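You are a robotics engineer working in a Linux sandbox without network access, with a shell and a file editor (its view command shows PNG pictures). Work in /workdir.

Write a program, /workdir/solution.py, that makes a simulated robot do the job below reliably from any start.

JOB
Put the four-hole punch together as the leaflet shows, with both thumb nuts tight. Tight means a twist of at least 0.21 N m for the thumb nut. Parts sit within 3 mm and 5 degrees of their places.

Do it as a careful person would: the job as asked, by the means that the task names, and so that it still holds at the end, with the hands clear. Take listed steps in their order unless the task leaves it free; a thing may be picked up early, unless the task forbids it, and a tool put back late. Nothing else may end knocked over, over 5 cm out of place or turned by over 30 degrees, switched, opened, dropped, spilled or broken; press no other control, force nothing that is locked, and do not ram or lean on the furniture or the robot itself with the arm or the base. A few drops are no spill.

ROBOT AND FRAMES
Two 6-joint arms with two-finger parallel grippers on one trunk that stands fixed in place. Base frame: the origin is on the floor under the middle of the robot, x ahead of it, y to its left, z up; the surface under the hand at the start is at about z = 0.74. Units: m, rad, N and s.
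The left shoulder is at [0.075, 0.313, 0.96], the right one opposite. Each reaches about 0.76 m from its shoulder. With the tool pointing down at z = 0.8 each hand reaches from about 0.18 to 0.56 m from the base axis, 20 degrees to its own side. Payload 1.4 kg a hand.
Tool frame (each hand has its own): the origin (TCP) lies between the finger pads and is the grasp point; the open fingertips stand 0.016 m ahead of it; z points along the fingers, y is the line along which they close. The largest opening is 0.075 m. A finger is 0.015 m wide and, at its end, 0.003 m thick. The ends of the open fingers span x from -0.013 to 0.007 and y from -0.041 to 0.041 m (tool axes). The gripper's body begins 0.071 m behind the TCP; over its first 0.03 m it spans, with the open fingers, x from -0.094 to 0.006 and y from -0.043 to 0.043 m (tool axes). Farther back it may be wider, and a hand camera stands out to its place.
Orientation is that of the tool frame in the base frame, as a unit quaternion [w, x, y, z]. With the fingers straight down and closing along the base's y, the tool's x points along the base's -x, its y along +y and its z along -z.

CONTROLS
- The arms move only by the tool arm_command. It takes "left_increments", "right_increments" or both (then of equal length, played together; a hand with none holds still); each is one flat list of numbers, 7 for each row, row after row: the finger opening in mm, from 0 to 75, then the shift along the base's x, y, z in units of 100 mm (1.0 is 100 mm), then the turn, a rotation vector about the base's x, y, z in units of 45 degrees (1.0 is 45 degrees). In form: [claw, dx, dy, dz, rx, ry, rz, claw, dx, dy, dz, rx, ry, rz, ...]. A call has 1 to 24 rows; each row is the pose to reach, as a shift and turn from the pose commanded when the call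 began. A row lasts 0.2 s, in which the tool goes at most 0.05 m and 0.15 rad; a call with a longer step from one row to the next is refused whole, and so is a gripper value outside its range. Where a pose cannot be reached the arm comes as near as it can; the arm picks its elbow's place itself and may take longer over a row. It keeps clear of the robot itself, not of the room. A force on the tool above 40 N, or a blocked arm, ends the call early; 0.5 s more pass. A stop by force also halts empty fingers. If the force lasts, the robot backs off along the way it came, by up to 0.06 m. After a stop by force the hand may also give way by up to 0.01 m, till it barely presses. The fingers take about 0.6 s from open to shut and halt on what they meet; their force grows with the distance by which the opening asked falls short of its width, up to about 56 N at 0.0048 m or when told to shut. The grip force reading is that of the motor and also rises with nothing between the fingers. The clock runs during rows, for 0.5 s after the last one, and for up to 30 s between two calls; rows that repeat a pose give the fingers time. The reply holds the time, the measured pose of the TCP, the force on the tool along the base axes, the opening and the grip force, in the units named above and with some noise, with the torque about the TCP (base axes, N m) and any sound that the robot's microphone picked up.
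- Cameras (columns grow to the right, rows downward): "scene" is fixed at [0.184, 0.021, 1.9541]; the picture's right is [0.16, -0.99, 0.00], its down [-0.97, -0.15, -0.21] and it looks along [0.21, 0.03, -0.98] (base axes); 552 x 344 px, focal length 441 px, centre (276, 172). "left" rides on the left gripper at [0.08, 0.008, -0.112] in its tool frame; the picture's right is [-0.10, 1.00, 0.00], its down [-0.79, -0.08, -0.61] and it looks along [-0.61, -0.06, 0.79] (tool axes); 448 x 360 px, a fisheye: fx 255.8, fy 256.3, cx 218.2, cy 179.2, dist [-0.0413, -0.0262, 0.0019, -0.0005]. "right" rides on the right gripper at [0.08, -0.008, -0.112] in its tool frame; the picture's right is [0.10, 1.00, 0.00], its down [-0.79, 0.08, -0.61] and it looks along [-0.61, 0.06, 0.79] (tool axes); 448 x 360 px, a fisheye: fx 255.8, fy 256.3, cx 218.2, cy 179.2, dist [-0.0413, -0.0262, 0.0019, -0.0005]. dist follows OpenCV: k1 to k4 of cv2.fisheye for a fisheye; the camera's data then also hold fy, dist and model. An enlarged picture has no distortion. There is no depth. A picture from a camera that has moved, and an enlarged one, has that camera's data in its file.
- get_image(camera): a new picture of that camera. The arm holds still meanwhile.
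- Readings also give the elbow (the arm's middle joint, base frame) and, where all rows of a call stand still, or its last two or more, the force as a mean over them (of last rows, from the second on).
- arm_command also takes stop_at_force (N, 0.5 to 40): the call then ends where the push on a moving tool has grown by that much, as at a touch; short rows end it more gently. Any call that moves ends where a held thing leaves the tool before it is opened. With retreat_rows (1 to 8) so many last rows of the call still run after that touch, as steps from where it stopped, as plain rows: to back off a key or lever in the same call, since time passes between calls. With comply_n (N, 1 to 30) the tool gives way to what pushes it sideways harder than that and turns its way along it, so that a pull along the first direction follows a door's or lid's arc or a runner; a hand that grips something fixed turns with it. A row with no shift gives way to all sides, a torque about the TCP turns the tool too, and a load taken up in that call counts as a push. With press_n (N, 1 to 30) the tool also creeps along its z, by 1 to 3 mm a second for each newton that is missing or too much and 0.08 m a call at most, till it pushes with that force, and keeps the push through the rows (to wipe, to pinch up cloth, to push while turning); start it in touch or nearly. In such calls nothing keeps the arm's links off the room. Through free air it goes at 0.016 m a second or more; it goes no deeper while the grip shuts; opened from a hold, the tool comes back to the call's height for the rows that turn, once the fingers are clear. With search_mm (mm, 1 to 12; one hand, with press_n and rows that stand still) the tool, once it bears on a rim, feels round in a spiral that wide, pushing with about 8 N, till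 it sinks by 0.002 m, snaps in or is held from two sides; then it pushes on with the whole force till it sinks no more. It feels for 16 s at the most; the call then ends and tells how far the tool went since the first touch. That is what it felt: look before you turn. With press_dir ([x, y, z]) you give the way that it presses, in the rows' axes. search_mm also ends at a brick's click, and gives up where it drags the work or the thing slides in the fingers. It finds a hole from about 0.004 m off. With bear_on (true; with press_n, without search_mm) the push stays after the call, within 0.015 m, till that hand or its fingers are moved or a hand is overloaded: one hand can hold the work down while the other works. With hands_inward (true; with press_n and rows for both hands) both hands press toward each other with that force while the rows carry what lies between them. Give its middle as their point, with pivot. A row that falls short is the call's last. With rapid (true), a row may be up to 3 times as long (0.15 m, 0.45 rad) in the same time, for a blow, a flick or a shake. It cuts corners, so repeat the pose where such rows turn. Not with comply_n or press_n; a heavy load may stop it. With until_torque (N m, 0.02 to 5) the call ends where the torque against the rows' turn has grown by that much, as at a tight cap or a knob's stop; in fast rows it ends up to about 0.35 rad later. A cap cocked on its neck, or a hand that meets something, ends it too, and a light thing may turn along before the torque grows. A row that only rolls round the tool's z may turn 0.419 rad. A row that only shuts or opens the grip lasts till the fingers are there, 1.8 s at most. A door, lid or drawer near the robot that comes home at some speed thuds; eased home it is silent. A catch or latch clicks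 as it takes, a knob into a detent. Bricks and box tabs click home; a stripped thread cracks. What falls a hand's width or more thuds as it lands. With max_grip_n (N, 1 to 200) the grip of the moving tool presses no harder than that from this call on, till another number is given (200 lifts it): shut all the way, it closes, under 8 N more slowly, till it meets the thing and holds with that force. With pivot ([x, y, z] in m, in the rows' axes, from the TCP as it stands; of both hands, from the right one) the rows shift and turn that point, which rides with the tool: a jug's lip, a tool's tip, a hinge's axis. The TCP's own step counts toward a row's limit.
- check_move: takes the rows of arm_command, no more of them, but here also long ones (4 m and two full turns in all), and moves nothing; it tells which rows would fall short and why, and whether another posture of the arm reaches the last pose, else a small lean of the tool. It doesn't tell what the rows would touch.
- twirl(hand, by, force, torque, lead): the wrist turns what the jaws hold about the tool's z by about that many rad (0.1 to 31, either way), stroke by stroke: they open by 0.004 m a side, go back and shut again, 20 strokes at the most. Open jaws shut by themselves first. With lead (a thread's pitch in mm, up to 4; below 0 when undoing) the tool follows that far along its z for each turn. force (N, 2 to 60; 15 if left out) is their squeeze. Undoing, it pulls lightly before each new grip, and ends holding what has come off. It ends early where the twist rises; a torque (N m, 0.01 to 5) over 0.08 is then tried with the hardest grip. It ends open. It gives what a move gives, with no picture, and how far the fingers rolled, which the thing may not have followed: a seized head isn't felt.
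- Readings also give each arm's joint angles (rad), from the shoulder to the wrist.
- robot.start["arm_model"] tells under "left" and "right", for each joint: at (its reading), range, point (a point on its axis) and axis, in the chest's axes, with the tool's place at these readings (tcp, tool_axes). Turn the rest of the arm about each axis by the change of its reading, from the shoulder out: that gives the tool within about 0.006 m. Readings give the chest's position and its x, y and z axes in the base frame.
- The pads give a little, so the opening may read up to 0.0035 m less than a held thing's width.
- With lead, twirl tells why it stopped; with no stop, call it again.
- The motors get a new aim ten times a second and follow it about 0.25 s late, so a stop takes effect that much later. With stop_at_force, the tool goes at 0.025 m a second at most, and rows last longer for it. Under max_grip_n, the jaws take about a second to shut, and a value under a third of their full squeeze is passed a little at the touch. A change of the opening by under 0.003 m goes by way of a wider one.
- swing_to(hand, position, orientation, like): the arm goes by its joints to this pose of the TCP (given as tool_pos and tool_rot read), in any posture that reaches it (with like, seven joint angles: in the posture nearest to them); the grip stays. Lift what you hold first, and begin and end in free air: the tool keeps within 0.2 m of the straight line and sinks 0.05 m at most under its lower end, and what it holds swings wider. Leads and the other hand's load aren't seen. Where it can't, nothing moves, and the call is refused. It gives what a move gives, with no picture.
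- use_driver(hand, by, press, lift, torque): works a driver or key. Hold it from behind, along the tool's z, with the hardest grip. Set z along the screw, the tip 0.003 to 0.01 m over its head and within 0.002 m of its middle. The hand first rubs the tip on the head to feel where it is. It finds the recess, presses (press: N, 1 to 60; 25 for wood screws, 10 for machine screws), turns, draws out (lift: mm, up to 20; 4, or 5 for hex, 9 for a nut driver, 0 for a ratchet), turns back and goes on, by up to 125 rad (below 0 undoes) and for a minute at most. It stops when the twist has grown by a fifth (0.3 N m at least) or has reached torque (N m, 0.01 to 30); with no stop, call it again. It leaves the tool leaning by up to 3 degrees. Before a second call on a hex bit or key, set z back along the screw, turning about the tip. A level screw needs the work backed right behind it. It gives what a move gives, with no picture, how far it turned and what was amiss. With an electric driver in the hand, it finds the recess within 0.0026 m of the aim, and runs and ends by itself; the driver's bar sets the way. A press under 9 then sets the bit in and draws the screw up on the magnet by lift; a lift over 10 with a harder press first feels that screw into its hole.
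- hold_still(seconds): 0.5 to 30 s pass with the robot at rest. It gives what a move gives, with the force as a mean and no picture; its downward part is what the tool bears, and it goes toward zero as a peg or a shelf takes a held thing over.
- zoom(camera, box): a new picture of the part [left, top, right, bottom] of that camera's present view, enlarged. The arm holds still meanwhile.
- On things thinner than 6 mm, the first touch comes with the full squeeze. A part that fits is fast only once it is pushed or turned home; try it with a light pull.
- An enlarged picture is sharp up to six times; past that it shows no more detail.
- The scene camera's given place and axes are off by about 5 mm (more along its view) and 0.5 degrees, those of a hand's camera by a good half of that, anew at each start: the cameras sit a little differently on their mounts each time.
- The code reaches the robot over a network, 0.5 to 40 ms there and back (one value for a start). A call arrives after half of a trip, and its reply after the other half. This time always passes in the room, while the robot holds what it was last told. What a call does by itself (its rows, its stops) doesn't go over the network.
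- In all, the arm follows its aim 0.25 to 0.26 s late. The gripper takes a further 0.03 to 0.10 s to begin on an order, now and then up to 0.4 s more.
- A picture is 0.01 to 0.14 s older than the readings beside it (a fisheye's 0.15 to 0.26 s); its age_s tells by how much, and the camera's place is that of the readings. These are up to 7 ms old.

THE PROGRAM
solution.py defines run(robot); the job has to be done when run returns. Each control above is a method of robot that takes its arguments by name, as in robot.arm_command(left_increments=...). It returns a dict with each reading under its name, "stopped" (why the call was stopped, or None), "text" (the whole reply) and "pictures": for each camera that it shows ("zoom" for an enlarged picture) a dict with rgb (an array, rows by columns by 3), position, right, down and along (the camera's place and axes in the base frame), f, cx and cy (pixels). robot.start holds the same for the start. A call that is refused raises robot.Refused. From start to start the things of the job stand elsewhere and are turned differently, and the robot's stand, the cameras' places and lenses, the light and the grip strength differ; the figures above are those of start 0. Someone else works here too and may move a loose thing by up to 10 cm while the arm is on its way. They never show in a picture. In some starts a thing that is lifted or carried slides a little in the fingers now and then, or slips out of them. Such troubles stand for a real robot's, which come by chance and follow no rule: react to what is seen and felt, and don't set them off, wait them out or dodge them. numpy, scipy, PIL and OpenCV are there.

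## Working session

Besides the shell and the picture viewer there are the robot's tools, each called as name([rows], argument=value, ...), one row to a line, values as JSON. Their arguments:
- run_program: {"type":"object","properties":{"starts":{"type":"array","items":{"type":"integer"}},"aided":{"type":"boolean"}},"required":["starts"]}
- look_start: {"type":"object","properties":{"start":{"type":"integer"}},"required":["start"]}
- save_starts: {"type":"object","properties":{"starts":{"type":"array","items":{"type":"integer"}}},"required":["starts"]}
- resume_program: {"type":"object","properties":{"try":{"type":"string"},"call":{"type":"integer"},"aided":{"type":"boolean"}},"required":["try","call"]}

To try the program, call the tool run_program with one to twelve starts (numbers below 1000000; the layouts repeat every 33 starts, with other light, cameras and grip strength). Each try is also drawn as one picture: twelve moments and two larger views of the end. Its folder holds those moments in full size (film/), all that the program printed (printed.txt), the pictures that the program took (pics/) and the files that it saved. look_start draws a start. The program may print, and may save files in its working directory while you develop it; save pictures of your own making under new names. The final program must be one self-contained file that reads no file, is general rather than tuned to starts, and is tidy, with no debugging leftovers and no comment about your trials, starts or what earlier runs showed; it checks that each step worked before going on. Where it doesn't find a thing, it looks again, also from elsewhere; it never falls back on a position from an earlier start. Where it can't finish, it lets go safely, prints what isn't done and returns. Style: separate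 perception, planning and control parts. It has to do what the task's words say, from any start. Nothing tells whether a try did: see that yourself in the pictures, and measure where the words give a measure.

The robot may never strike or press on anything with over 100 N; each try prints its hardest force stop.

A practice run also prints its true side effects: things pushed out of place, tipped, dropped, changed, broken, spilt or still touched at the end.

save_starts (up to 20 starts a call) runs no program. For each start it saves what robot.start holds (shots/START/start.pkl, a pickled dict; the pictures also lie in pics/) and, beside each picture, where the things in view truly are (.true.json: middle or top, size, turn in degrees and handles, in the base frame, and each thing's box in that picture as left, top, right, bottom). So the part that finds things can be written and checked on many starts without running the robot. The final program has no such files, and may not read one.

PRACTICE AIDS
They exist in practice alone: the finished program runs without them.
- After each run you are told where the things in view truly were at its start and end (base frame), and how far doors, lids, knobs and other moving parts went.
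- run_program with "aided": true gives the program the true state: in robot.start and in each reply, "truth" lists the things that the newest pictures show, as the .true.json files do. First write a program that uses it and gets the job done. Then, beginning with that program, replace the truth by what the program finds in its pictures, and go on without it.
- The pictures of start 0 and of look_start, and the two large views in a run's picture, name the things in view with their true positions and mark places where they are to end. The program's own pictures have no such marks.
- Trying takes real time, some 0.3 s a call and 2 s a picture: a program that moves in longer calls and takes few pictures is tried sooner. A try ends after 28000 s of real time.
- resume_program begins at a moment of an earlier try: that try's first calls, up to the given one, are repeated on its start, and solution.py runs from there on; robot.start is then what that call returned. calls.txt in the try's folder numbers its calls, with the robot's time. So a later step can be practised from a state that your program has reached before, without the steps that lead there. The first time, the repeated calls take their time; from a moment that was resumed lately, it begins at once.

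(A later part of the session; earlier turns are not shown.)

```bash
cd /workdir; cat src/j_nuts.py src/y_job.py src/z_run.py dev/dbg.py build.py dev/close.py dev/lib.py dev/ev.sh
```

```text
from i_handling import *  #DBG


class Screwing(Fitting):
    """Starts a thumb nut on its stud, runs it down stroke by stroke, and tightens it."""

    LEAD = 1.25 * MM
    MOST_TURNS = 11
    WIDE = NUT.width + 16 * MM
    LIGHT_GRIP = 15
    # The joints' friction adds up to 0.1 N m to the twist that is read.
    AIMED_TWIST, LEAST_TWIST = 0.42, 0.34

    def stroke(self, tool):
        """The poses that a tool pose takes on the widest stroke about the stud, a quarter radian apart."""
        point = self.seat[:3, 3]
        first, last = widest_stroke(self.arm.model, self.handling.relief, tool, point, self.WIDE)
        if first - last < 1.2 or angle_between(tool[:3, 2], -UP) > 0.38:
            raise Setback("the thumb nut can't be turned as it is held")
        angles = np.linspace(first, last, 2 + int((first - last) / 0.25))
        return raised(spun(tool, point, angles), (angles - first) / (2 * np.pi) * self.LEAD)

    def arrive(self):
        tool = self.stroke(self.handling.tool_for(Station(self.seat)))[0]
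        self.handling.bring(raised(tool, self.clear + 20 * MM))

    def note(self, text):  #DBG
        a = self.arm; log('  nut', text, 'open %.1f' % (a.opening * 1e3), 'grip', a.reading('gripper_force'), 'moment', a.reading('moment'), 'tcp', (a.tool[:3, 3] - self.seat[:3, 3]) * 1e3, 'yaw %.1f' % np.degrees(yaw_of(a.tool)))  #DBG

    def start_thread(self):
        """Set the nut on the stud and turn it until a light pull no longer lifts it; return the stroke."""
        arm, depth = self.arm, self.step.depth
        for attempt, (farther, radius, press, drag) in enumerate(self.TRIES[:4]):
            self.line_up()
            stroke = self.stroke(self.tool())
            tools = shift(farther * unit(self.sight_line * [1, 1, 0]) + (depth - 3 * MM) * UP) @ stroke
            arm.follow(raised(tools[:1], 9 * MM), settle=True)
            arm.land(tools[0], 0.02, 1.5)
            self.note('landed')  #DBG
            if attempt:
                arm.feel(raised(tools[0], 3 * MM), self.seat[:3, 3], 0.7 * radius, press, drag, rows=23)
                self.note('felt')  #DBG
            arm.trace(np.concatenate([line(a, b)[[4, 9]] for a, b in zip(tools, tools[1:])]), -2.0 * UP)
            self.note('turned %d' % len(tools))  #DBG
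            before = arm.tool
            arm.land(raised(before, 9 * MM), 0.02)
            self.note('pulled')  #DBG
            if arm.tool[2, 3] - before[2, 3] < 3.5 * MM:
                arm.land(before)
                return raised(stroke, 2 * MM)
            arm.rise(17 * MM)
            arm.follow(raised(tools[::-1], 23 * MM))
        raise Misfit("the thumb nut doesn't take on its thread")

    def turn_back(self, tools, force):
        """Let the nut go, and grip it again at the start of a stroke."""
        arm = self.arm
        arm.release(self.WIDE)
        now = np.linalg.norm(twist_between(arm.goal, tools), axis=1).argmin()
        arm.play(arm.aims(np.concatenate([tools[now::-1], tools[:1]])), tools[0], rapid=True)
        arm.set_grip(0, max_grip_n=force)
        if not self.handling.holding:
            raise Missing("the thumb nut has come off its stud", self.handling.thing)

    def run_down(self, tools):
        """Turn the nut through a stroke with a light grip; False if the twist rose on the way."""
        self.turn_back(tools, self.LIGHT_GRIP)
        try:
            self.arm.play(self.arm.aims(tools[1:]), tools[-1], rapid=True, until_torque=0.2)
        except Stopped:
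            self.note('stopped')  #DBG
            return False
        self.note('stroke')  #DBG
        return True

    def tighten(self, tools):
        """Turn the nut in small steps with the hardest grip; True once the twist shows that it is tight."""
        arm, twists = self.arm, []
        self.turn_back(tools, arm.FULL_GRIP)
        for tool in spun(tools[0], self.seat[:3, 3], -0.04 * np.arange(1, 26)):
            arm.play([arm.aims(tool)] * 2, tool)
            twists.append(arm.reading("moment")[2])
            if twists[-1] > self.AIMED_TWIST:
                break
        log('  twists', twists); self.note('tight')  #DBG
        return twists[-1] > self.AIMED_TWIST or np.mean(twists[-3:]) > self.LEAST_TWIST

    def fit(self):
        self.arrive()
        tools = self.start_thread()
        self.handling.thing.place, self.handling.held = self.seat, None
        strokes = int(2 * np.pi * self.MOST_TURNS / (0.24 * len(tools)))
        tight = any(not self.run_down(tools) and self.tighten(tools) for _ in range(strokes)) or self.tighten(tools)
        self.arm.release(self.WIDE)
        self.arm.rise(HOVER)
        if not tight:
            raise Unfinished("a thumb nut doesn't come tight")
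from j_nuts import *  #DBG


# =============================================================================
# The job: the leaflet's steps
# =============================================================================

class Job:
    """Works through the steps, and tries again after a setback."""

    MOST_MOVES = 10

    def __init__(self, scene):
        self.scene = scene
        self.handling = None

    def seats(self, step):
        """The free seats of a step, by their spots."""
        bar = self.scene.base.place @ shift([0, 0, 38 * MM * (step.bar is GUIDE)])
        taken = [thing.place for thing in self.scene.all(step.kind) if thing.seated]
        seats = {spot: step.seat(bar, spot) for spot in step.spots}
        return {spot: seat for spot, seat in seats.items() if not any(np.allclose(seat, place) for place in taken)}

    def open_steps(self):
        return [step for step in STEPS if self.seats(step)]

    def choose(self, step, goals):
        """The loose part that is the easiest to bring to a goal, and its first move or stroke."""
        scene = self.scene
        planners = [Planner([arm.model for arm in scene.arms], thing, scene.besides(thing), scene.bare)
                    for thing in scene.all(step.kind) if not thing.seated]
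        choices = [(planner.first_move(goals), planner.thing) for planner in planners]
        if step.kind.small and not any(move for move, _ in choices):
            choices = [(planner.raking(), planner.thing) for planner in planners]
        if not any(move for move, _ in choices):
            raise Missing(f"no {step.kind.name} is within reach", *[planner.thing for planner in planners])
        return min((choice for choice in choices if choice[0]), key=lambda choice: choice[0].cost)

    def fit(self, step, spot):
        """Fit the held part; should it slip, it may still have dropped into its seat."""
        handling = self.handling
        fitting = (Screwing if step.kind is NUT else Fitting)(handling, step, spot)
        try:
            fitting.fit()
        except Setback:
            if handling.holding or handling.held is None or step.kind not in (BED, GUIDE, COLLAR):
                raise
            if np.linalg.norm((handling.carried.middle - fitting.seat[:3, 3])[:2]) > 15 * MM:
                raise
            handling.give_up()
        fitting.check()

    def move_one(self, step):
        """Bring one part nearer to a free seat; True if it now sits there."""
        seats = self.seats(step)
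        goals = {spot: Station(seat, final=True) for spot, seat in seats.items()}
        move, thing = self.choose(step, list(goals.values()))
        arm = self.scene.clear_for(move.model)
        log('PICK', step.kind.name, arm.side, thing.middle * 1e3, 'tilt %.0f' % np.degrees(thing.tilt), 'cost %.1f' % move.cost, 'pitch %.0f' % np.degrees(np.arccos(-move.tool[2, 2])), 'rake' if isinstance(move, Stroke) else 'final' if move.station.final else 'relay')  #DBG
        self.handling = Handling(self.scene, arm, thing)
        if isinstance(move, Stroke):
            self.handling.rake(move)
        elif not move.station.final:
            self.handling.take(move.tool)
            self.handling.put_aside(move.station)
        else:
            self.handling.take(move.tool)
            spot = next(spot for spot, goal in goals.items() if goal is move.station)
            self.fit(step, spot)
            thing.place, thing.seated = seats[spot], True
            log('SEATED', step.kind.name, spot)  #DBG
        self.handling = None
        return thing.seated

    def empty_hand(self):
        if self.handling:
            self.handling.give_up()
            self.handling = None

    def recover(self, setback):
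        """Empty the hand after a setback, and look for what has gone."""
        self.empty_hand()
        if isinstance(setback, Misfit):
            self.scene.find_punch()
        if isinstance(setback, Missing):
            self.scene.search(self.open_steps()[0].kind, setback.args[1:])

    def assemble(self):
        setback, moves = None, 0
        while self.open_steps():
            try:
                if setback:
                    self.recover(setback)
                setback = None
                moves = 0 if self.move_one(self.open_steps()[0]) else moves + 1
            except Setback as trouble:
                log('SETBACK', trouble.args[0])  #DBG
                setback, moves = trouble, moves + 1
            if moves > self.MOST_MOVES:
                raise Unfinished(setback.args[0] if setback else "a part can't be brought to its seat")

    def stand_clear(self):
        """Put down whatever is held, and take both hands away from the punch."""
        for action in [self.empty_hand] * 2 + [lambda arm=arm: arm.park(Relief(self.scene.things))
                                               for arm in self.scene.arms]:
            try:
                action()
            except (Setback, Unfinished) as trouble:
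                print(f"While standing clear: {trouble.args[0]}.")
def run(robot):
    scene = Scene([Arm(robot, side) for side in ("left", "right")])
    robot, scene = begin(robot); log('start', which_start(robot) if robot.truth else '?')  #DBG
    job = Job(scene)
    try:
        scene.survey()
        checkpoint('survey', scene)  #DBG
        job.assemble()
    except (Setback, Unfinished) as trouble:
        log('FAILED', trouble.args[0])  #DBG
        left = ", ".join(step.kind.name for step in (job.open_steps() if scene.all(BASE) else STEPS))
        print(f"Not finished: {trouble.args[0]}. Still to be fitted: {left}.")
    else:
        print("The punch is put together, and both thumb nuts are tight.")
    job.stand_clear()
    log('END', 'peak', peak()); checkpoint('end', scene)  #DBG
import os, pickle, time
cv2.setNumThreads(1)
np.set_printoptions(precision=1, suppress=True, linewidth=200)
DBG = dict(n=0, robot=None, t=0.0, dir='.')
def log(*a):
    with open(DBG['dir'] + '/log.txt', 'a') as f: print('%5.0f %4.0f %4d' % (DBG['t'], time.process_time(), DBG.get('calls', 0)), *a, file=f)
def overlay(view, items=(), text=''):
    im = view.rgb.copy()
    edge = cv2.morphologyEx(view.masked.astype(np.uint8), cv2.MORPH_GRADIENT, np.ones((2, 2), np.uint8)) > 0
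    im[edge] = (0, 160, 255)
    for k, t in enumerate(items):
        for u in Trace.of(view, t.shape, t.place, [o for o in items if o is not t]).pixels:
            cv2.circle(im, (int(u[0] * 8), int(u[1] * 8)), 5, [(255, 0, 255), (0, 255, 0), (0, 255, 255)][k % 3], -1, shift=3)
    cv2.putText(im, text, (3, 14), 0, 0.45, (255, 0, 0), 1)
    return im
def show(tag, views, items=(), text=''):
    DBG['n'] += 1
    os.makedirs(DBG['dir'] + '/dbg', exist_ok=True)
    ims = [overlay(v, items, text) for v in views]; h = max(i.shape[0] for i in ims)
    cv2.imwrite(DBG['dir'] + '/dbg/%04d_%s.jpg' % (DBG['n'], tag), np.hstack([np.pad(i, ((0, h - i.shape[0]), (0, 0), (0, 0))) for i in ims])[:, :, ::-1], [cv2.IMWRITE_JPEG_QUALITY, 85])
    return DBG['n']
def dump(name, obj):
    os.makedirs(DBG['dir'] + '/dbg', exist_ok=True)
    pickle.dump(obj, open(DBG['dir'] + '/dbg/' + name + '.pkl', 'wb'))
class Spy:
    def __init__(s, robot): s.r = robot; s.start = robot.start; s.Refused = robot.Refused; s.truth = robot.start.get('truth'); DBG['calls'] = 0
    def __getattr__(s, k):
        def f(**kw):
            DBG['calls'] += 1
            r = getattr(s.r, k)(**kw); DBG['t'] = r.get('time', DBG['t']); s.truth = r.get('truth', s.truth); s.last = r
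            extra = [l for l in r.get('text', '').split('\n') if k not in ('zoom', 'get_image') and not l.startswith(('left_', 'right_', 'time', 'chest')) and l.strip() and 'joints allow' not in l]
            if extra: log('  reply', k, extra)
            return r
        return f

def KINDS(): return {k.name: k for k in BARS + SMALL_PARTS + (DIE_RACK, PIN_RACK, LEAFLET, TRUNK)}
TRUE_NAMES = {'base': 'punch base', 'paper bed': 'paper bed', 'handle bar': 'press bar', 'guide bar': 'guide bar', 'die': 'punch die', 'spring': 'return spring', 'pin': 'punch pin', 'collar': 'spacer collar', 'thumb nut': 'thumb nut'}
def truth_near(thing):
    T = [t for t in (DBG['robot'].truth or []) if t['name'] == TRUE_NAMES.get(thing.kind.name)]
    if not T: return 'no truth'
    t = min(T, key=lambda t: np.linalg.norm(t['centre'] - thing.middle))
    return 'truth %s tilt %s yaw %s err %s' % (np.multiply(t['centre'], 1e3), t.get('tilt'), t.get('yaw'), (thing.middle - t['centre']) * 1e3)
def checkpoint(tag, scene, **extra):
    n = DBG['calls']; log('CHECKPOINT', tag, 'call', n)
    dump('ck_%s' % tag, dict(call=n, extra=extra, start=DBG['start'], bare=np.packbits(scene.bare), things=[(t.kind.name, t.place, t.seated) for t in scene.things],
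         arms=[(a.model.errors, a.model.mount, a.model.table, a.aim, a.grip, a.goal, a.burden, a.trim, {k: v for k, v in a.reply.items() if k != 'pictures'}) for a in scene.arms]))
def begin(robot, resume=None):
    robot = DBG['robot'] = Spy(robot); DBG['start'] = robot.start
    if not resume: return robot, Scene([Arm(robot, s) for s in ('left', 'right')])
    D = pickle.load(open('/workdir/runs/%s/dbg/ck_%s.pkl' % resume, 'rb')); now = robot.start; DBG['start'] = robot.start = D['start']; DBG['calls'] = D['call']
    scene = Scene([Arm(robot, s) for s in ('left', 'right')])
    for a, d in zip(scene.arms, D['arms']):
        a.model.errors, a.model.mount, a.model.table, a.aim, a.grip = d[:5]; a.reply = d[-1]; a.goal = a.model.true(a.aim)
        if len(d) > 6: a.goal, a.burden, a.trim = d[5:8]
    scene.things = [Thing(KINDS()[n], p, s) for n, p, s in D['things']]; scene.bare = np.unpackbits(D['bare']).reshape(Chart(.002).shape) > 0
    DBG['extra'] = D.get('extra')
    return robot, scene
def keep(tag, shots, **kw):
    dump('%s%04d' % (tag, DBG['n'] + 1), dict(shots=[(s.model.kinematics.shoulder[1] > 0, s.posture, s.opening, s.pictures) for s in shots], truth=DBG['robot'].truth, **kw))
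def rel(arm, tool, held):
    place = tool @ held.place; t = twist_between(place, arm.tool @ held.place); R = place[:3, :3] if not held.kind.small else about(2, yaw_of(tool) + np.pi)
    return np.r_[t[:3] @ R, t[3:] @ R] * 1e3
def which_start(robot):
    T = robot.start.get('truth') or []; P = np.array([t['centre'] for t in T]); best = (9, -1)
    for s in range(20):
        import json; Q = json.load(open('/workdir/dev/starts.json'))[str(s)]
        d = np.median(np.linalg.norm(P[:, None] - np.array(Q), axis=2).min(1)); best = min(best, (d, s))
    return best[1]
def peak():
    import resource; return resource.getrusage(resource.RUSAGE_SELF).ru_maxrss // 1024
import glob,re,sys
dbg='final' not in sys.argv
files=[a for a in sys.argv[1:] if a.endswith('.py')]
src=sorted(glob.glob('/workdir/src/[a-y]_*.py'))+(files or ['/workdir/src/z_run.py'])
out=[]
for f in src:
    L=[l for l in open(f).read().rstrip('\n').split('\n') if not re.match(r'from [a-z]_\w+ import',l) and (dbg or not l.endswith('#DBG'))]
    out.append('\n'.join(L).strip('\n'))
    if dbg and len(out)==1: out.append(open('/workdir/dev/dbg.py').read())
s='\n\n\n'.join(out)+'\n'
open('/workdir/solution.py','w').write(s); compile(s,'solution.py','exec'); print(len(s.split('\n')),'lines')
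import sys; sys.path.insert(0,'/workdir/dev'); import lib
from sol import *
class R: pass
def load(run,tag='survey'):
    D=pickle.load(open('/workdir/runs/%s/dbg/ck_%s.pkl'%(run,tag),'rb')); r=R(); r.start=D['start']; r.Refused=Exception
    return begin(r,(run,tag))[1]
if __name__=='__main__':
    s=int(sys.argv[1]); run='021_start%d'%s; scene=load(run); C=pickle.load(open('/workdir/runs/%s/dbg/close.pkl'%run,'rb'))
    for side,i,post,op,pics,truth,tool in C:
        arm=[a for a in scene.arms if a.side==side][0]; t=scene.things[i]; DBG['robot'].truth=truth
        if not t.kind.small: continue
        V=Shot(arm.model,post,op,pics).views(); I=Inspection(V,scene.besides(t))
        b=carry(t.place,[0,0,t.shape.cylinders[-1,2:4].mean()])
        g=I.identify(b,[t.kind])
        n=show('c',V,[g.thing] if g else [],'%s p%.0f'%(t.kind.name,np.degrees(np.arccos(-tool[2,2]))))
        print(s,n,t.kind.name,'tilt %.0f'%np.degrees(t.tilt),' | '.join('t%.0f %.0f c%.2f e%.2f' % (np.degrees(g.thing.tilt), g.evidence, g.colour, g.edges) for g in I.ranking[:3]), (g.thing.middle-t.middle)*1e3 if g else None)
import sys,glob,re,types
def load(upto='y'):
    src=[f for f in sorted(glob.glob('/workdir/src/[a-y]_*.py')) if f.split('/')[-1][0]<=upto]
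    m=types.ModuleType('sol'); sys.modules['sol']=m
    for i,f in enumerate(src):
        exec(compile(re.sub(r'(?m)^from [a-z]_\w+ import.*$','',open(f).read()),f,'exec'),m.__dict__)
        if i==0: exec(compile(open('/workdir/dev/dbg.py').read(),'dbg','exec'),m.__dict__)
    import os; m.DBG['dir']=os.environ.get('WDIR','/tmp/w'); os.makedirs('/tmp/w',exist_ok=True)
    return m
load()
#!/bin/bash
# ev.sh RUN START : condensed events
grep -E "PICK|SETBACK|SEATED|FAILED|DESYNC|stopped in|END" /workdir/runs/$1_start$2/log.txt | sed 's/reply arm_command.*stopped in/STOP/; s/; the commanded.*//' | cut -c1-150 | awk '{k=$4$5$6$7$8$9$10; if (k!=p) print; p=k}' | grep -v "SEATED" 
```

```bash
cd /workdir; for s in 0 2; do echo "== $s"; dev/ev.sh 030 $s | cut -c1-130 | head -70; done
```

```text
== 0
   68   42  108 PICK die left [302.3 420.9 748.5] tilt 0 cost 0.8 pitch 0 final
  102   44  112 SETBACK the die has gone from its place
  136   47  164 PICK die left [290.  475.3 750.8] tilt 0 cost 0.8 pitch 0 final
  174   48  186 PICK die left [385.4 386.7 753.5] tilt 0 cost 1.0 pitch 0 final
  220   49  210 PICK die left [348.7 497.9 748.8] tilt 0 cost 1.5 pitch 0 final
  364   51  276 SETBACK the die doesn't go into its seat
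  417   54  336 PICK die right [350.    0.  748.5] tilt 0 cost 1.4 pitch 0 final
  562   56  402 SETBACK the die doesn't go into its seat
  621   60  463 PICK die right [350.    0.  748.5] tilt 0 cost 1.4 pitch 0 final
  667   61  488 PICK die left [590.1 119.1 748.3] tilt 0 cost 2.8 pitch 23 final
  703   62  510 PICK paper bed left [456.6 290.5 749.2] tilt 0 cost 1.3 pitch 8 final
  764   64  543 PICK collar left [385.3 495.1 746.7] tilt 0 cost 2.1 pitch 0 final
  795   65  563 PICK collar left [688.5 506.  745.7] tilt 0 cost 10.4 pitch 45 final
  800   65  564 DESYNC [-1.4  4.9 -5.1 -0.7 -3.3 -5.2] [0.3 1.4 0.  0.8 0.4 0.5] [0.2 1.3 0.2 0.7 0.4 0.5]
  812   67  571 SETBACK the fingers missed the collar
  847   70  623 PICK collar left [630.2 358.1 745.7] tilt 0 cost 5.7 pitch 30 final
  889   71  645 PICK guide bar right [ 469.  -181.6  748. ] tilt 0 cost 4.7 pitch 30 final
  992   74  696 SETBACK the guide bar isn't down on its seat
 1002   74  701 PICK guide bar left [480.   45.8 789.2] tilt 2 cost 1.7 pitch 6 final
 1098   77  751 SETBACK the guide bar isn't down on its seat
 1102   77  754 PICK guide bar left [481.7  46.4 805.3] tilt 1 cost 1.7 pitch 9 final
 1232   80  821 SETBACK the guide bar isn't down on its seat
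 1236   80  824 PICK guide bar left [480.8  46.6 805.3] tilt 1 cost 1.7 pitch 9 final
 1325   82  871 SETBACK the guide bar isn't down on its seat
 1329   82  874 PICK guide bar left [480.7  46.6 805. ] tilt 1 cost 1.7 pitch 9 final
 1376   84  901 PICK thumb nut left [340.5  85.1 747.3] tilt 0 cost 0.9 pitch 0 final
 1596   85  991   STOP row 4 (left hand): the torque grew by the amount asked
 1618   85 1009 PICK thumb nut right [ 437.8 -285.9  746. ] tilt 0 cost 1.9 pitch 0 final
 1665   86 1033   STOP row 3 (right hand): the torque grew by the amount asked
 1690   87 1052 PICK spring left [475.3 346.3 753.8] tilt 0 cost 1.0 pitch 0 final
 1742   88 1079 SETBACK the spring finds nothing beside its seat
 1784   91 1137 PICK spring left [350.   0. 753.] tilt 0 cost 1.0 pitch 0 final
 1830   94 1161 PICK spring left [524.3 505.4 752.7] tilt 0 cost 1.5 pitch 0 final
 1866   95 1182 PICK spring left [593.9 160.4 753.1] tilt 0 cost 2.8 pitch 7 final
 1877   96 1187 SETBACK the spring lies differently
 1882   97 1190 PICK spring left [640.5 115.3 753.2] tilt 0 cost 4.6 pitch 30 final
 1889   98 1194 SETBACK the spring has gone from its place
 1924  101 1246 PICK spring left [641.5 115.  752.6] tilt 0 cost 4.7 pitch 30 final
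 1940  102 1253 SETBACK the fingers missed the spring
 1975  105 1305 PICK spring left [642.2 114.7 752.8] tilt 0 cost 4.7 pitch 30 final
 1996  107 1318 SETBACK the punch isn't seen
 2044  109 1377 PICK spring right [350.  -0. 753.] tilt 0 cost 1.6 pitch 0 final
 2051  110 1381 SETBACK the spring has gone from its place
 2085  114 1433 PICK spring right [335.9  16.6 753.5] tilt 0 cost 1.6 pitch 0 final
 2136  115 1458 PICK spring left [592.8 159.2 750.3] tilt 75 cost 7.9 pitch 38 final
 2185  119 1482 PICK pin right [ 492.8 -468.4  765.4] tilt 0 cost 1.9 pitch 15 final
 2233  123 1507 PICK pin right [ 484.  -282.9  755.7] tilt 59 cost 10.9 pitch 7 final
 2286  127 1533 PICK pin right [ 560.3 -398.   749.7] tilt 72 cost 31.2 pitch 49 relay
 2327  130 1551 PICK pin left [332.   70.  746.4] tilt 82 cost 10.7 pitch 31 final
 2372  132 1575 PICK pin right [ 664.1 -400.9  763.6] tilt 180 cost 36.0 pitch 52 relay
 2385  133 1582 SETBACK the fingers missed the pin
 2420  138 1634 PICK pin right [ 723.3 -396.6  745.6] tilt 83 cost 3.6 pitch 55 rake
 2443  138 1644 SETBACK no pin is within reach
 2474  144 1693 PICK pin right [ 718.6 -390.8  745.5] tilt 82 cost 3.9 pitch 60 rake
 2498  144 1703 SETBACK no pin is within reach
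 2529  150 1752 PICK pin right [ 713.1 -388.7  745.5] tilt 83 cost 3.1 pitch 50 rake
 2553  151 1762 PICK pin right [ 677.2 -373.1  743.3] tilt 83 cost 61.3 pitch 40 rake
 2571  152 1772 SETBACK no pin is within reach
 2602  157 1821 PICK pin right [ 674.4 -366.9  746.2] tilt 84 cost 13.7 pitch 32 final
 2612  158 1825 SETBACK the pin has gone from its place
 2646  164 1877 PICK pin right [ 675.4 -366.8  745.3] tilt 84 cost 6.1 pitch 55 rake
 2672  165 1887 PICK pin right [ 656.9 -331.2  743.9] tilt 84 cost 61.8 pitch 50 rake
 2676  169 1891 SETBACK the pin lies differently
 2676  169 1891 FAILED the pin lies differently
 2688  169 1895 END peak 205
== 2
   67   59  108 PICK die right [250.2 -30.  750.8] tilt 0 cost 0.8 pitch 0 final
  150   61  134 PICK die left [293.4 164.5 749.1] tilt 0 cost 0.9 pitch 0 final
  195   62  158 PICK die left [325.3 108.6 751.2] tilt 0 cost 1.2 pitch 0 final
  242   64  183 SETBACK no die is within reach
  288   68  235 PICK die left [479.6 153.8 748.7] tilt 36 cost 15.0 pitch 14 final
  294   69  239 SETBACK the die has gone from its place
  351   88  292 PICK die right [ 289.2 -282.9  753.9] tilt 0 cost 0.9 pitch 0 final
  357   88  296 SETBACK the die has gone from its place
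  397   92  349 PICK die left [481.4 153.3 748.5] tilt 37 cost 10.1 pitch 2 final
  410   93  356 SETBACK the fingers missed the die
  444   96  408 PICK die left [395.2 346.2 747.5] tilt 0 cost 2.7 pitch 15 final
  452   98  412 SETBACK the die lies differently
  457   98  415 PICK die left [397.5 343.3 748.6] tilt 87 cost 13.5 pitch 28 relay
  494   99  434 PICK die right [ 268.  -174.   748.5] tilt 0 cost 0.9 pitch 0 final
  535  100  457 PICK paper bed left [575.   10.2 749.2] tilt 0 cost 6.9 pitch 30 final
  543  100  462 SETBACK the paper bed has gone from its place
  577  108  514 PICK paper bed left [574.   10.1 749.2] tilt 0 cost 6.7 pitch 30 final
  641  110  543 PICK collar left [350.9 422.1 747.2] tilt 0 cost 2.1 pitch 0 final
  684  112  566 PICK collar left [587.4 242.  745.6] tilt 0 cost 7.8 pitch 38 final
  703  112  579 SETBACK the punch isn't seen
  751  115  639 PICK collar right [332.  -8. 746.] tilt 0 cost 2.1 pitch 0 final
  784  116  659 SETBACK no guide bar is within reach
 1534  249 1607 FAILED no guide bar is within reach
 1545  249 1608 END peak 340
```

```bash
cd /workdir; for s in 0 1 2 3 5 7 8 9 11 12 16 18; do echo "== $s"; grep -B7 -E "has gone from its place" runs/030_start$s/log.txt | grep -E "PICK|close|identify|bar |gone" | cut -c1-170 | head -12; done
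```

```text
== 0
   68   42  108 PICK die left [302.3 420.9 748.5] tilt 0 cost 0.8 pitch 0 final
  102   43  112  close 57 c0.29 e0.28 [ 0.  -6.6  0.   0. ]
  102   44  112  identify t0 57 c0.29 e0.28 | t180 -24 c0.31 e0.21 | t1 -81 c0.28 e0.30
  102   44  112 SETBACK the die has gone from its place
 1882   97 1190 PICK spring left [640.5 115.3 753.2] tilt 0 cost 4.6 pitch 30 final
 1889   97 1194  close 70 c0.17 e0.43 [0.  5.5 0.  0. ]
 1889   98 1194  identify t0 70 c0.17 e0.43 | t88 66 c0.21 e0.42 | t92 64 c0.19 e0.41
 1889   98 1194 SETBACK the spring has gone from its place
 2044  109 1377 PICK spring right [350.  -0. 753.] tilt 0 cost 1.6 pitch 0 final
 2051  110 1381  close -62 c-0.07 e0.17 [ 6.7  0.   7.  -7. ]
 2051  110 1381  identify t0 -62 c-0.07 e0.17
 2051  110 1381 SETBACK the spring has gone from its place
== 1
== 2
  288   68  235 PICK die left [479.6 153.8 748.7] tilt 36 cost 15.0 pitch 14 final
  294   68  239  close -79 c-0.01 e0.14 [0. 0. 0. 0.]
  294   69  239  identify t0 -80 c0.03 e0.10 | t180 -137 c0.00 e0.05
  294   69  239 SETBACK the die has gone from its place
  351   88  292 PICK die right [ 289.2 -282.9  753.9] tilt 0 cost 0.9 pitch 0 final
  357   88  296  close 0 c0.37 e0.14 [0. 0. 0. 0.]
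  357   88  296  identify t0 0 c0.37 e0.14 | t180 -58 c0.40 e0.15
  357   88  296 SETBACK the die has gone from its place
  535  100  457 PICK paper bed left [575.   10.2 749.2] tilt 0 cost 6.9 pitch 30 final
  543  100  462  bar 0.84 1327 [-4.5  0.1  0.7  6.  -5.7  2. ]
  543  100  462  bar 0.33 1315 [ 8.   9.1 -7.4 -3.2  2.7  6.4]
  543  100  462 SETBACK the paper bed has gone from its place
== 3
  854   72  544 PICK thumb nut right [ 451.  -137.6  800.5] tilt 0 cost 0.9 pitch 0 final
  860   72  548  close 69 c0.10 e0.63 [-5.8  0.  -5.7  5.7]
  860   72  548  identify t0 69 c0.10 e0.63 | t180 15 c0.05 e1.00
  860   72  548 SETBACK the thumb nut has gone from its place
  860   72  548 FAILED the thumb nut has gone from its place
== 5
 1094   67  733 PICK spring right [326.   6. 753.] tilt 0 cost 1.2 pitch 0 final
 1101   67  737  close -37 c-0.01 e0.17 [6.7 0.  6.9 0. ]
 1101   67  737  identify t0 -37 c-0.01 e0.17
 1101   67  737 SETBACK the spring has gone from its place
== 7
  279   50  206 PICK die left [654.5 462.4 747.3] tilt 0 cost 4.6 pitch 30 final
  285   50  210  close -88 c0.07 e0.15 [0.  0.  6.7 0. ]
  285   50  210  identify t180 -60 c0.07 e0.25 | t0 -88 c0.07 e0.15
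  285   50  210 SETBACK the die has gone from its place
 1085   81  711 PICK thumb nut right [350.   -0.  746.5] tilt 0 cost 10.1 pitch 15 final
 1089   82  715  close -640 c-0.76 e0.29 [-12.1   6.1 -13.1   6.5]
 1089   82  715  identify t0 -640 c-0.76 e0.29 | t180 -740 c-0.78 e0.27
 1089   82  715 SETBACK the thumb nut has gone from its place
== 8
  241   79  184 PICK die left [363.6 109.7 748.7] tilt 0 cost 2.9 pitch 22 final
  247   80  188  close 60 c0.23 e0.30 [-5.8  0.   0.   0. ]
  247   80  188  identify t0 60 c0.23 e0.30 | t179 -35 c0.25 e0.20 | t0 -81 c0.23 e0.31
  247   80  188 SETBACK the die has gone from its place
  716   99  473 PICK guide bar right [521.9 -35.9 787.4] tilt 3 cost 4.6 pitch 12 final
  726   99  479  bar 0.98 979 [ 40.2   7.2 -21.7   4.7  -5.2   0.3]
  726   99  479  bar 0.41 700 [-26.7  -3.1   1.8  -0.4  -0.8  -0.5]
  726   99  479 SETBACK the guide bar has gone from its place
== 9
  196   47  158 PICK die left [609.8 121.8 750.7] tilt 0 cost 3.1 pitch 23 final
  204   47  162  close -200 c-0.10 e0.06 [0. 0. 0. 0.]
  204   48  162  identify t0 -200 c-0.10 e0.06 | t180 -249 c-0.07 e0.03
  204   48  162 SETBACK the die has gone from its place
 1264   73  769 PICK spring left [231.7 273.5 749.3] tilt 80 cost 10.8 pitch 28 final
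 1270   73  773  close -83 c-0.19 e0.24 [0. 0. 0. 0.]
 1270   73  773  identify t0 -72 c-0.17 e0.12
 1270   73  773 SETBACK the spring has gone from its place
== 11
== 12
  308   41  230 PICK paper bed right [461.8   0.7 792.9] tilt 6 cost 1.7 pitch 3 final
  317   41  236  bar 0.94 2189 [-10.8  15.    4.1   5.7   8.6   0. ]
  317   41  236  bar 0.03 1235 [-3.7 10.4 -3.9  4.  -0.9  1.5]
  317   41  236 SETBACK the paper bed has gone from its place
== 16
 1501  186 1089 PICK collar right [ 324.5 -167.5  753.5] tilt 24 cost 8.5 pitch 0 rake
 1528  187 1093  close 20 c0.06 e0.33 [0.  0.  6.7 0. ]
 1528  187 1093  identify t88 35 c0.10 e0.44 | t102 35 c0.08 e0.37 | t0 29 c0.06 e0.33
 1528  187 1093 SETBACK the collar has gone from its place
 1562  216 1145 PICK collar right [ 404.8 -183.3  755.7] tilt 30 cost 8.7 pitch 0 rake
 1594  216 1149  close 37 c0.07 e0.34 [0. 0. 0. 0.]
 1594  217 1149  identify t93 48 c0.10 e0.44 | t95 39 c0.12 e0.40 | t0 36 c0.08 e1.00
 1594  217 1149 SETBACK the collar has gone from its place
 1629  242 1201 PICK collar right [ 381.  -178.8  755.8] tilt 29 cost 8.6 pitch 0 rake
 1657  242 1205  close 45 c0.08 e0.36 [0. 0. 0. 0.]
 1657  243 1205  identify t78 55 c0.12 e0.45 | t0 38 c0.08 e1.00 | t78 36 c0.08 e0.39
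 1657  243 1205 SETBACK the collar has gone from its place
== 18
```

```bash
cd /workdir; cat dev/sheet.py; cat > dev/pic.py <<'EOF'
# pic.py RUN START : list pictures with the log line index that made them (by order of show calls)
import sys,glob,os,re
def pics(run,s):
    return sorted(glob.glob('/workdir/runs/%s_start%s/dbg/*.jpg'%(run,s)))
if __name__=='__main__':
    print(' '.join(os.path.basename(p)[:-4] for p in pics(*sys.argv[1:3])))
EOF
for s in 0 8 7 9 2 12; do echo "== $s"; python3 dev/pic.py 030 $s | cut -c1-900; done
```

```text
import sys,glob
from PIL import Image, ImageDraw
def sheet(fs,out,cols=3,scale=1.0):
    ims=[Image.open(f).convert('RGB') for f in fs]
    w=int(max(i.width for i in ims)*scale); h=int(max(i.height for i in ims)*scale)
    rows=(len(ims)+cols-1)//cols
    W=Image.new('RGB',(w*cols,h*rows))
    for i,(im,f) in enumerate(zip(ims,fs)):
        if scale!=1: im=im.resize((int(im.width*scale),int(im.height*scale)),Image.LANCZOS)
        ImageDraw.Draw(im).text((3,3),f.split('/')[-1][:-4],fill=(255,0,255))
        W.paste(im,(w*(i%cols),h*(i//cols)))
    W.save(out)
if __name__=='__main__':
    out=sys.argv[1]; cols=int(sys.argv[2]); scale=float(sys.argv[3])
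    sheet(sys.argv[4:],out,cols,scale)
== 0
0001_pre 0003_pre 0004_held 0005_held 0006_ref 0007_ref 0008_done 0009_pre 0010_held 0011_held 0012_ref 0013_ref 0014_done 0015_pre 0016_held 0017_held 0018_ref 0019_held 0020_ref 0021_held 0022_ref 0023_held 0024_ref 0025_held 0026_ref 0027_held 0028_held 0030_pre 0031_held 0032_held 0033_ref 0034_held 0035_ref 0036_held 0037_ref 0038_held 0039_ref 0040_held 0041_ref 0042_held 0043_held 0045_pre 0046_held 0047_held 0048_ref 0049_ref 0050_done 0051_pre 0052_held 0053_held 0054_ref 0055_ref 0056_done 0057_pre 0058_held 0059_ref 0060_held 0061_held 0062_held 0063_held 0064_held 0065_held 0066_held 0067_ref 0068_done 0069_pre 0070_held 0071_held 0072_ref 0073_ref 0074_done 0075_pre 0077_pre 0078_held 0079_held 0080_ref 0081_ref 0082_done 0083_pre 0084_held 0085_ref 0086_held 0087_ref 0088_held 0089_held 0090_held 0091_ref 0092_done 0093_ref 0094_done 0095_ref 0096_done 0097_ref 0098_done 00
== 8
0001_pre 0002_held 0003_held 0004_ref 0005_ref 0006_done 0007_pre 0008_held 0009_held 0010_ref 0011_ref 0012_done 0013_pre 0014_held 0015_held 0016_ref 0017_ref 0018_done 0019_pre 0021_pre 0022_held 0023_held 0024_pre 0025_held 0026_held 0027_ref 0028_ref 0029_done 0030_pre 0031_held 0032_held 0033_pre 0034_held 0035_ref 0036_held 0037_held 0038_held 0039_held 0040_held 0041_ref 0042_done 0043_ref 0044_done 0045_pre 0046_held 0047_held 0048_ref 0049_ref 0050_done 0051_pre 0052_held 0053_held 0054_pre 0055_held 0056_held 0057_ref 0058_ref 0059_done 0060_pre 0061_held 0062_ref 0063_held 0064_ref 0065_held 0066_held 0067_held 0068_ref 0069_held 0070_held 0071_held 0072_ref 0073_held 0074_held 0075_held 0076_ref 0077_done 0078_ref 0079_done 0080_ref 0081_done 0082_ref 0083_done 0084_ref 0085_done 0086_pre 0088_bar 0090_bar 0092_bar 0094_bar 0096_bar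 0098_bar 0100_bar 0102_bar 0104_bar 0106_b
== 7
0001_pre 0002_held 0003_pre 0004_held 0005_held 0006_ref 0007_ref 0008_done 0009_pre 0010_held 0011_held 0012_ref 0013_held 0014_ref 0015_ref 0016_done 0017_pre 0018_held 0019_held 0020_ref 0021_ref 0022_done 0023_pre 0025_pre 0026_held 0027_held 0028_ref 0029_ref 0030_done 0031_pre 0032_held 0033_ref 0034_held 0035_held 0036_held 0037_held 0038_held 0039_ref 0040_done 0041_pre 0042_held 0043_held 0044_ref 0045_ref 0046_done 0047_pre 0048_held 0049_held 0050_ref 0051_ref 0052_done 0054_bar 0055_pre 0056_held 0057_ref 0058_held 0059_ref 0060_held 0061_held 0062_held 0063_ref 0064_done 0065_pre 0066_held 0067_held 0068_ref 0070_pre 0071_held 0072_held 0073_pre 0074_held 0075_held 0076_ref 0077_ref 0078_done 0079_pre 0080_pre 0081_pre 0082_pre 0083_held 0084_held 0085_held 0086_held 0087_held 0088_pre
== 9
0001_pre 0002_held 0003_held 0004_ref 0005_ref 0006_done 0007_pre 0008_held 0009_held 0010_ref 0011_ref 0012_done 0013_pre 0015_pre 0016_held 0017_held 0018_ref 0019_ref 0020_done 0021_pre 0022_held 0023_held 0024_ref 0025_ref 0026_done 0027_pre 0028_held 0029_ref 0030_held 0031_held 0032_held 0033_held 0034_held 0035_ref 0036_done 0037_pre 0038_held 0039_held 0040_ref 0041_ref 0042_done 0043_pre 0044_held 0045_held 0046_ref 0047_ref 0048_done 0049_pre 0050_held 0051_ref 0052_held 0053_ref 0054_held 0055_held 0056_held 0057_ref 0058_done 0059_pre 0060_held 0061_held 0062_pre 0063_held 0064_held 0065_ref 0066_ref 0067_done 0068_pre 0069_held 0070_held 0071_pre 0072_held 0073_held 0074_ref 0075_ref 0076_done 0077_pre 0078_held 0079_held 0080_ref 0081_ref 0082_done 0083_pre 0084_held 0085_held 0086_ref 0087_held 0088_ref 0089_ref 0090_done 0091_pre 0092_held 0093_held 0094_ref 0095_held 009
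== 2
0001_pre 0002_held 0003_held 0004_ref 0005_ref 0006_done 0007_pre 0008_held 0009_held 0010_ref 0011_ref 0012_done 0013_pre 0014_held 0015_held 0016_ref 0017_ref 0018_done 0020_pre 0022_pre 0024_pre 0026_pre 0027_pre 0028_held 0029_held 0030_pre 0031_held 0032_held 0033_ref 0034_ref 0035_done 0036_pre 0038_bar 0039_pre 0040_held 0041_ref 0042_held 0043_held 0044_held 0045_held 0046_held 0047_ref 0048_done 0049_pre 0050_held 0051_held 0052_ref 0053_ref 0054_done 0055_pre 0056_held 0057_held 0058_ref 0059_ref 0060_held 0061_held 0063_pre 0064_held 0065_held 0066_ref 0067_ref 0068_done 0070_bar 0072_bar 0074_bar 0076_bar 0078_bar 0080_bar 0082_bar 0084_bar 0086_bar 0088_bar 0090_bar 0092_bar 0094_bar 0096_bar 0098_bar 0100_bar 0102_bar 0104_bar 0106_bar
== 12
0001_pre 0002_held 0003_held 0004_ref 0005_ref 0006_done 0007_pre 0008_held 0009_held 0010_ref 0011_ref 0012_done 0013_pre 0014_held 0015_held 0016_ref 0017_ref 0018_done 0019_pre 0020_held 0021_held 0022_ref 0023_ref 0024_done 0025_pre 0026_held 0027_ref 0028_held 0029_held 0030_held 0031_ref 0032_done 0033_ref 0034_done 0035_ref 0036_done 0037_ref 0038_done 0039_ref 0040_done 0041_pre 0043_bar 0045_bar 0047_bar 0048_pre 0049_held 0050_ref 0051_held 0052_held 0053_held 0054_held 0055_held 0056_ref 0057_done 0058_ref 0059_done 0061_bar 0063_bar 0065_bar 0066_pre 0067_held 0068_ref 0069_held 0070_held 0071_held 0072_held 0073_ref 0074_done 0075_pre 0076_held 0077_held 0078_ref 0079_ref 0080_done 0081_pre 0082_held 0083_held 0084_ref 0085_ref 0086_done 0087_pre 0088_held 0089_ref 0090_held 0091_ref 0092_held 0093_held 0094_ref 0095_done 0096_pre 0097_held 0098_held 0099_ref 0100_ref 0101_d
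```

```bash
cd /workdir; R=runs/030_start; python3 dev/sheet.py /tmp/a.png 2 0.75 ${R}0/dbg/0001_pre.jpg ${R}8/dbg/0019_pre.jpg ${R}7/dbg/0023_pre.jpg ${R}9/dbg/0013_pre.jpg ${R}2/dbg/0036_pre.jpg ${R}8/dbg/0086_pre.jpg ${R}12/dbg/0041_pre.jpg ${R}0/dbg/0075_pre.jpg; grep -E "^ *[0-9]+ +[0-9]+ +[0-9]+ (found|thing die)" ${R}8/log.txt | head -8 | cut -c1-160; grep -E "found" ${R}7/log.txt | head -3| cut -c1-160;  grep -E "found" ${R}9/log.txt | head -3| cut -c1-160; grep -E "found" ${R}0/log.txt | head -9| cut -c1-160
```

```text
   66   75  108 thing die rack [484.3 317.5 751. ] yaw 0 tilt 0
   66   75  108 thing die [324.  265.9 748.8] yaw 0 tilt 0
   66   75  108 thing die [329.8  -2.  749.1] yaw -0 tilt 0
   66   75  108 thing die [401.2   7.1 748.7] yaw -0 tilt 0
   66   75  108 thing die [363.6 109.7 748.7] yaw 0 tilt 0
  281   85  240 found die [298.6  58.4 749.4] tilt 84 truth [299.  62. 749.] tilt 90 yaw 136.0 err [-0.4 -3.6  0.4]
  800  114  581 found guide bar [ 434.9 -779.5  733.3] tilt 14 no truth
  965  144  781 found guide bar [ 428.1 -755.6  739.4] tilt 9 no truth
  318   53  262 found die [652.4 460.4 747.8] tilt 0 truth [651. 466. 748.] tilt 0 yaw 56.0 err [ 1.4 -5.6 -0.2]
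  540   65  410 found guide bar [ 488.5 -176.   748. ] tilt 0 no truth
  804   72  564 found thumb nut [ 517.7 -116.4  800.3] tilt 0 no truth
  239   50  214 found die [612.9 121.5 747.9] tilt 0 truth [613. 122. 748.] tilt 0 yaw 113.0 err [-0.1 -0.5 -0.1]
 1257   73  768 found spring [231.7 273.5 749.3] tilt 80 truth [478.  71. 806.] tilt 0 yaw 47.0 err [-246.3  202.5  -56.7]
 1373   82  924 found spring [230.7 277.1 747.5] tilt 89 truth [478.  71. 806.] tilt 0 yaw 47.0 err [-247.3  206.1  -58.5]
  136   46  164 found die [348.7 497.9 748.8] tilt 0 truth [351. 498. 748.] tilt 0 yaw -148.0 err [-2.3 -0.1  0.8]
  847   70  623 found collar [630.2 358.1 745.7] tilt 0 truth [632. 359. 746.] tilt 0 yaw -109.0 err [-1.8 -0.9 -0.3]
 1924  100 1246 found spring [641.5 115.  752.6] tilt 0 truth [643. 116. 753.] tilt 0 yaw -95.0 err [-1.5 -1.  -0.4]
 1975  105 1305 found spring [642.2 114.7 752.8] tilt 0 truth [643. 116. 753.] tilt 0 yaw -95.0 err [-0.8 -1.3 -0.2]
 2085  113 1433 found spring [335.9  16.6 753.5] tilt 0 truth [336.  19. 753.] tilt 0 yaw -108.0 err [-0.1 -2.4  0.5]
 2420  137 1634 found pin [ 723.3 -396.6  745.6] tilt 83 truth [ 724. -394.  746.] tilt 82 yaw -77.0 err [-0.7 -2.6 -0.4]
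 2474  143 1693 found pin [ 718.6 -390.8  745.5] tilt 82 truth [ 718. -388.  746.] tilt 82 yaw -70.0 err [ 0.6 -2.8 -0.5]
 2529  149 1752 found pin [ 713.1 -388.7  745.5] tilt 83 truth [ 713. -386.  746.] tilt 82 yaw -65.0 err [ 0.1 -2.7 -0.5]
 2602  157 1821 found pin [ 674.4 -366.9  746.2] tilt 84 truth [ 674. -365.  746.] tilt 82 yaw 119.0 err [ 0.4 -1.9  0.2]
```

View /tmp/a.png

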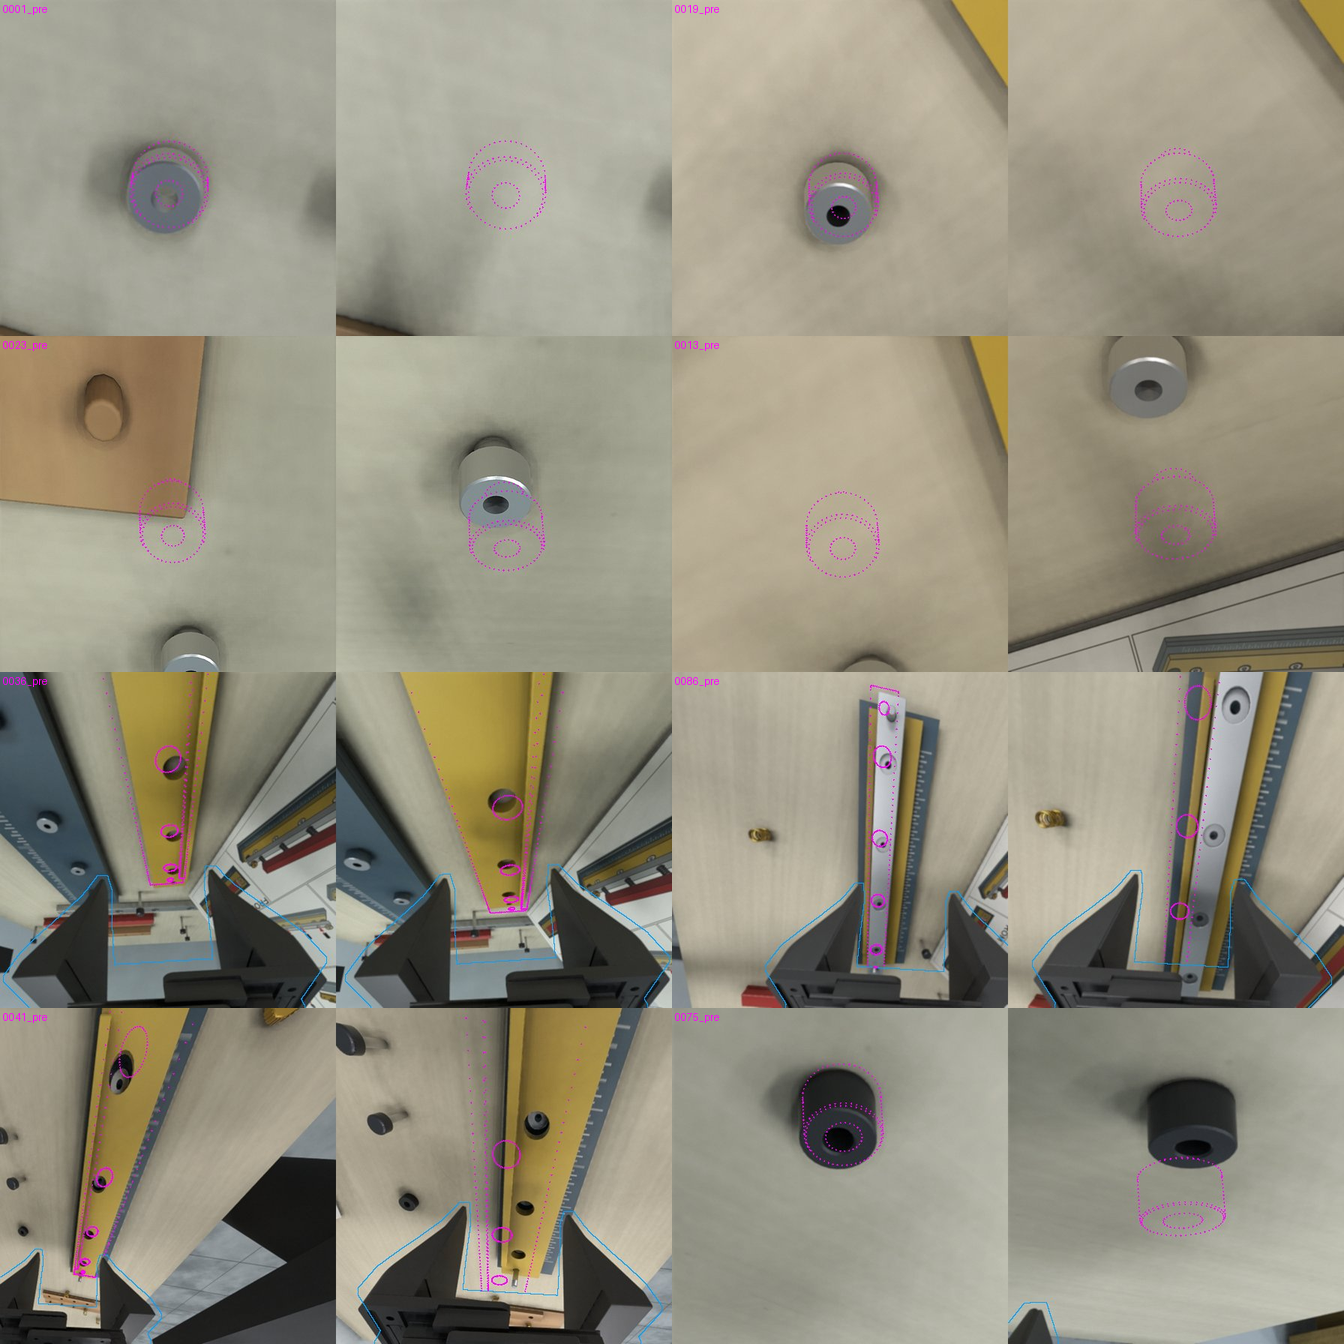

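```bash
cd /workdir; R=runs/030_start; grep -B6 "  479 SETBACK" ${R}8/log.txt | cut -c1-330; echo; grep -B6 " 236 SETBACK" ${R}12/log.txt | cut -c1-330; echo;  grep -B6 " 210 SETBACK" ${R}7/log.txt | cut -c1-330; echo; grep -B6 " 162 SETBACK" ${R}9/log.txt | cut -c1-330; echo; sed -n '473,480p' ${R}8/calls.txt | cut -c1-260; ls ${R}8 ${R}8/pics | head -20
```

```text
  722   99  474   reply arm_command ["right joints allow a turn about the tool's z of: [0.524, -0.175]"]
  724   99  475   reply arm_command ["right joints allow a turn about the tool's z of: [0.349, 0.0]"]
  724   99  475 DESYNC [-1.3 -9.9  0.7  0.3 -0.1  1.9] [ 0.4  1.3  0.   1.5  0.2 -1.7] [ 0.4  1.2  0.1  1.5  0.2 -1.7]
  726   99  478   reply arm_command ["right joints allow a turn about the tool's z of: [0.349, -0.175]"]
  726   99  479  bar 0.98 979 [ 40.2   7.2 -21.7   4.7  -5.2   0.3]
  726   99  479  bar 0.41 700 [-26.7  -3.1   1.8  -0.4  -0.8  -0.5]
  726   99  479 SETBACK the guide bar has gone from its place

  313   41  231   reply arm_command ["right joints allow a turn about the tool's z of: [0.175, -1.222]"]
  314   41  232   reply arm_command ["right joints allow a turn about the tool's z of: [0.175, -1.222]"]
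  314   41  232 DESYNC [ 109.6 -123.3   -2.3   28.8   25.5    4.7] [0.7 1.1 0.2 1.5 0.  0.7] [0.7 1.1 0.2 1.3 0.  0.7]
  317   41  235   reply arm_command ["right joints allow a turn about the tool's z of: [2.793, -1.222]"]
  317   41  236  bar 0.94 2189 [-10.8  15.    4.1   5.7   8.6   0. ]
  317   41  236  bar 0.03 1235 [-3.7 10.4 -3.9  4.  -0.9  1.5]
  317   41  236 SETBACK the paper bed has gone from its place

  279   50  206 SEATED die 40
  279   50  206 PICK die left [654.5 462.4 747.3] tilt 0 cost 4.6 pitch 30 final
  283   50  207   reply arm_command ["left joints allow a turn about the tool's z of: [1.92, -2.094]"]
  285   50  209   reply arm_command ["left joints allow a turn about the tool's z of: [1.92, -2.094]"]
  285   50  210  close -88 c0.07 e0.15 [0.  0.  6.7 0. ]
  285   50  210  identify t180 -60 c0.07 e0.25 | t0 -88 c0.07 e0.15
  285   50  210 SETBACK the die has gone from its place

  196   47  158   reply arm_command ["right joints allow a turn about the tool's z of: [2.094, -2.094]"]
  196   47  158 PICK die left [609.8 121.8 750.7] tilt 0 cost 3.1 pitch 23 final
  202   47  159   reply arm_command ["left joints allow a turn about the tool's z of: [1.92, -2.094]"]
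  204   47  161   reply arm_command ["left joints allow a turn about the tool's z of: [1.92, -2.094]"]
  204   47  162  close -200 c-0.10 e0.06 [0. 0. 0. 0.]
  204   48  162  identify t0 -200 c-0.10 e0.06 | t180 -249 c-0.07 e0.03
  204   48  162 SETBACK the die has gone from its place

473 716.4 s arm_command
474 721.9 s arm_command
475 723.6 s arm_command
476 724.4 s swing_to
477 724.4 s zoom
478 726.2 s arm_command
479 726.2 s zoom
480 727.7 s arm_command
runs/030_start8:
calls.txt
dbg
film
film.png
log.txt
pics
printed.txt
solution.py

runs/030_start8/pics:
000_left.json
000_left.png
000_right.json
000_right.png
000_scene.json
000_scene.png
007_zoom.json
007_zoom.png
010_zoom.json
```

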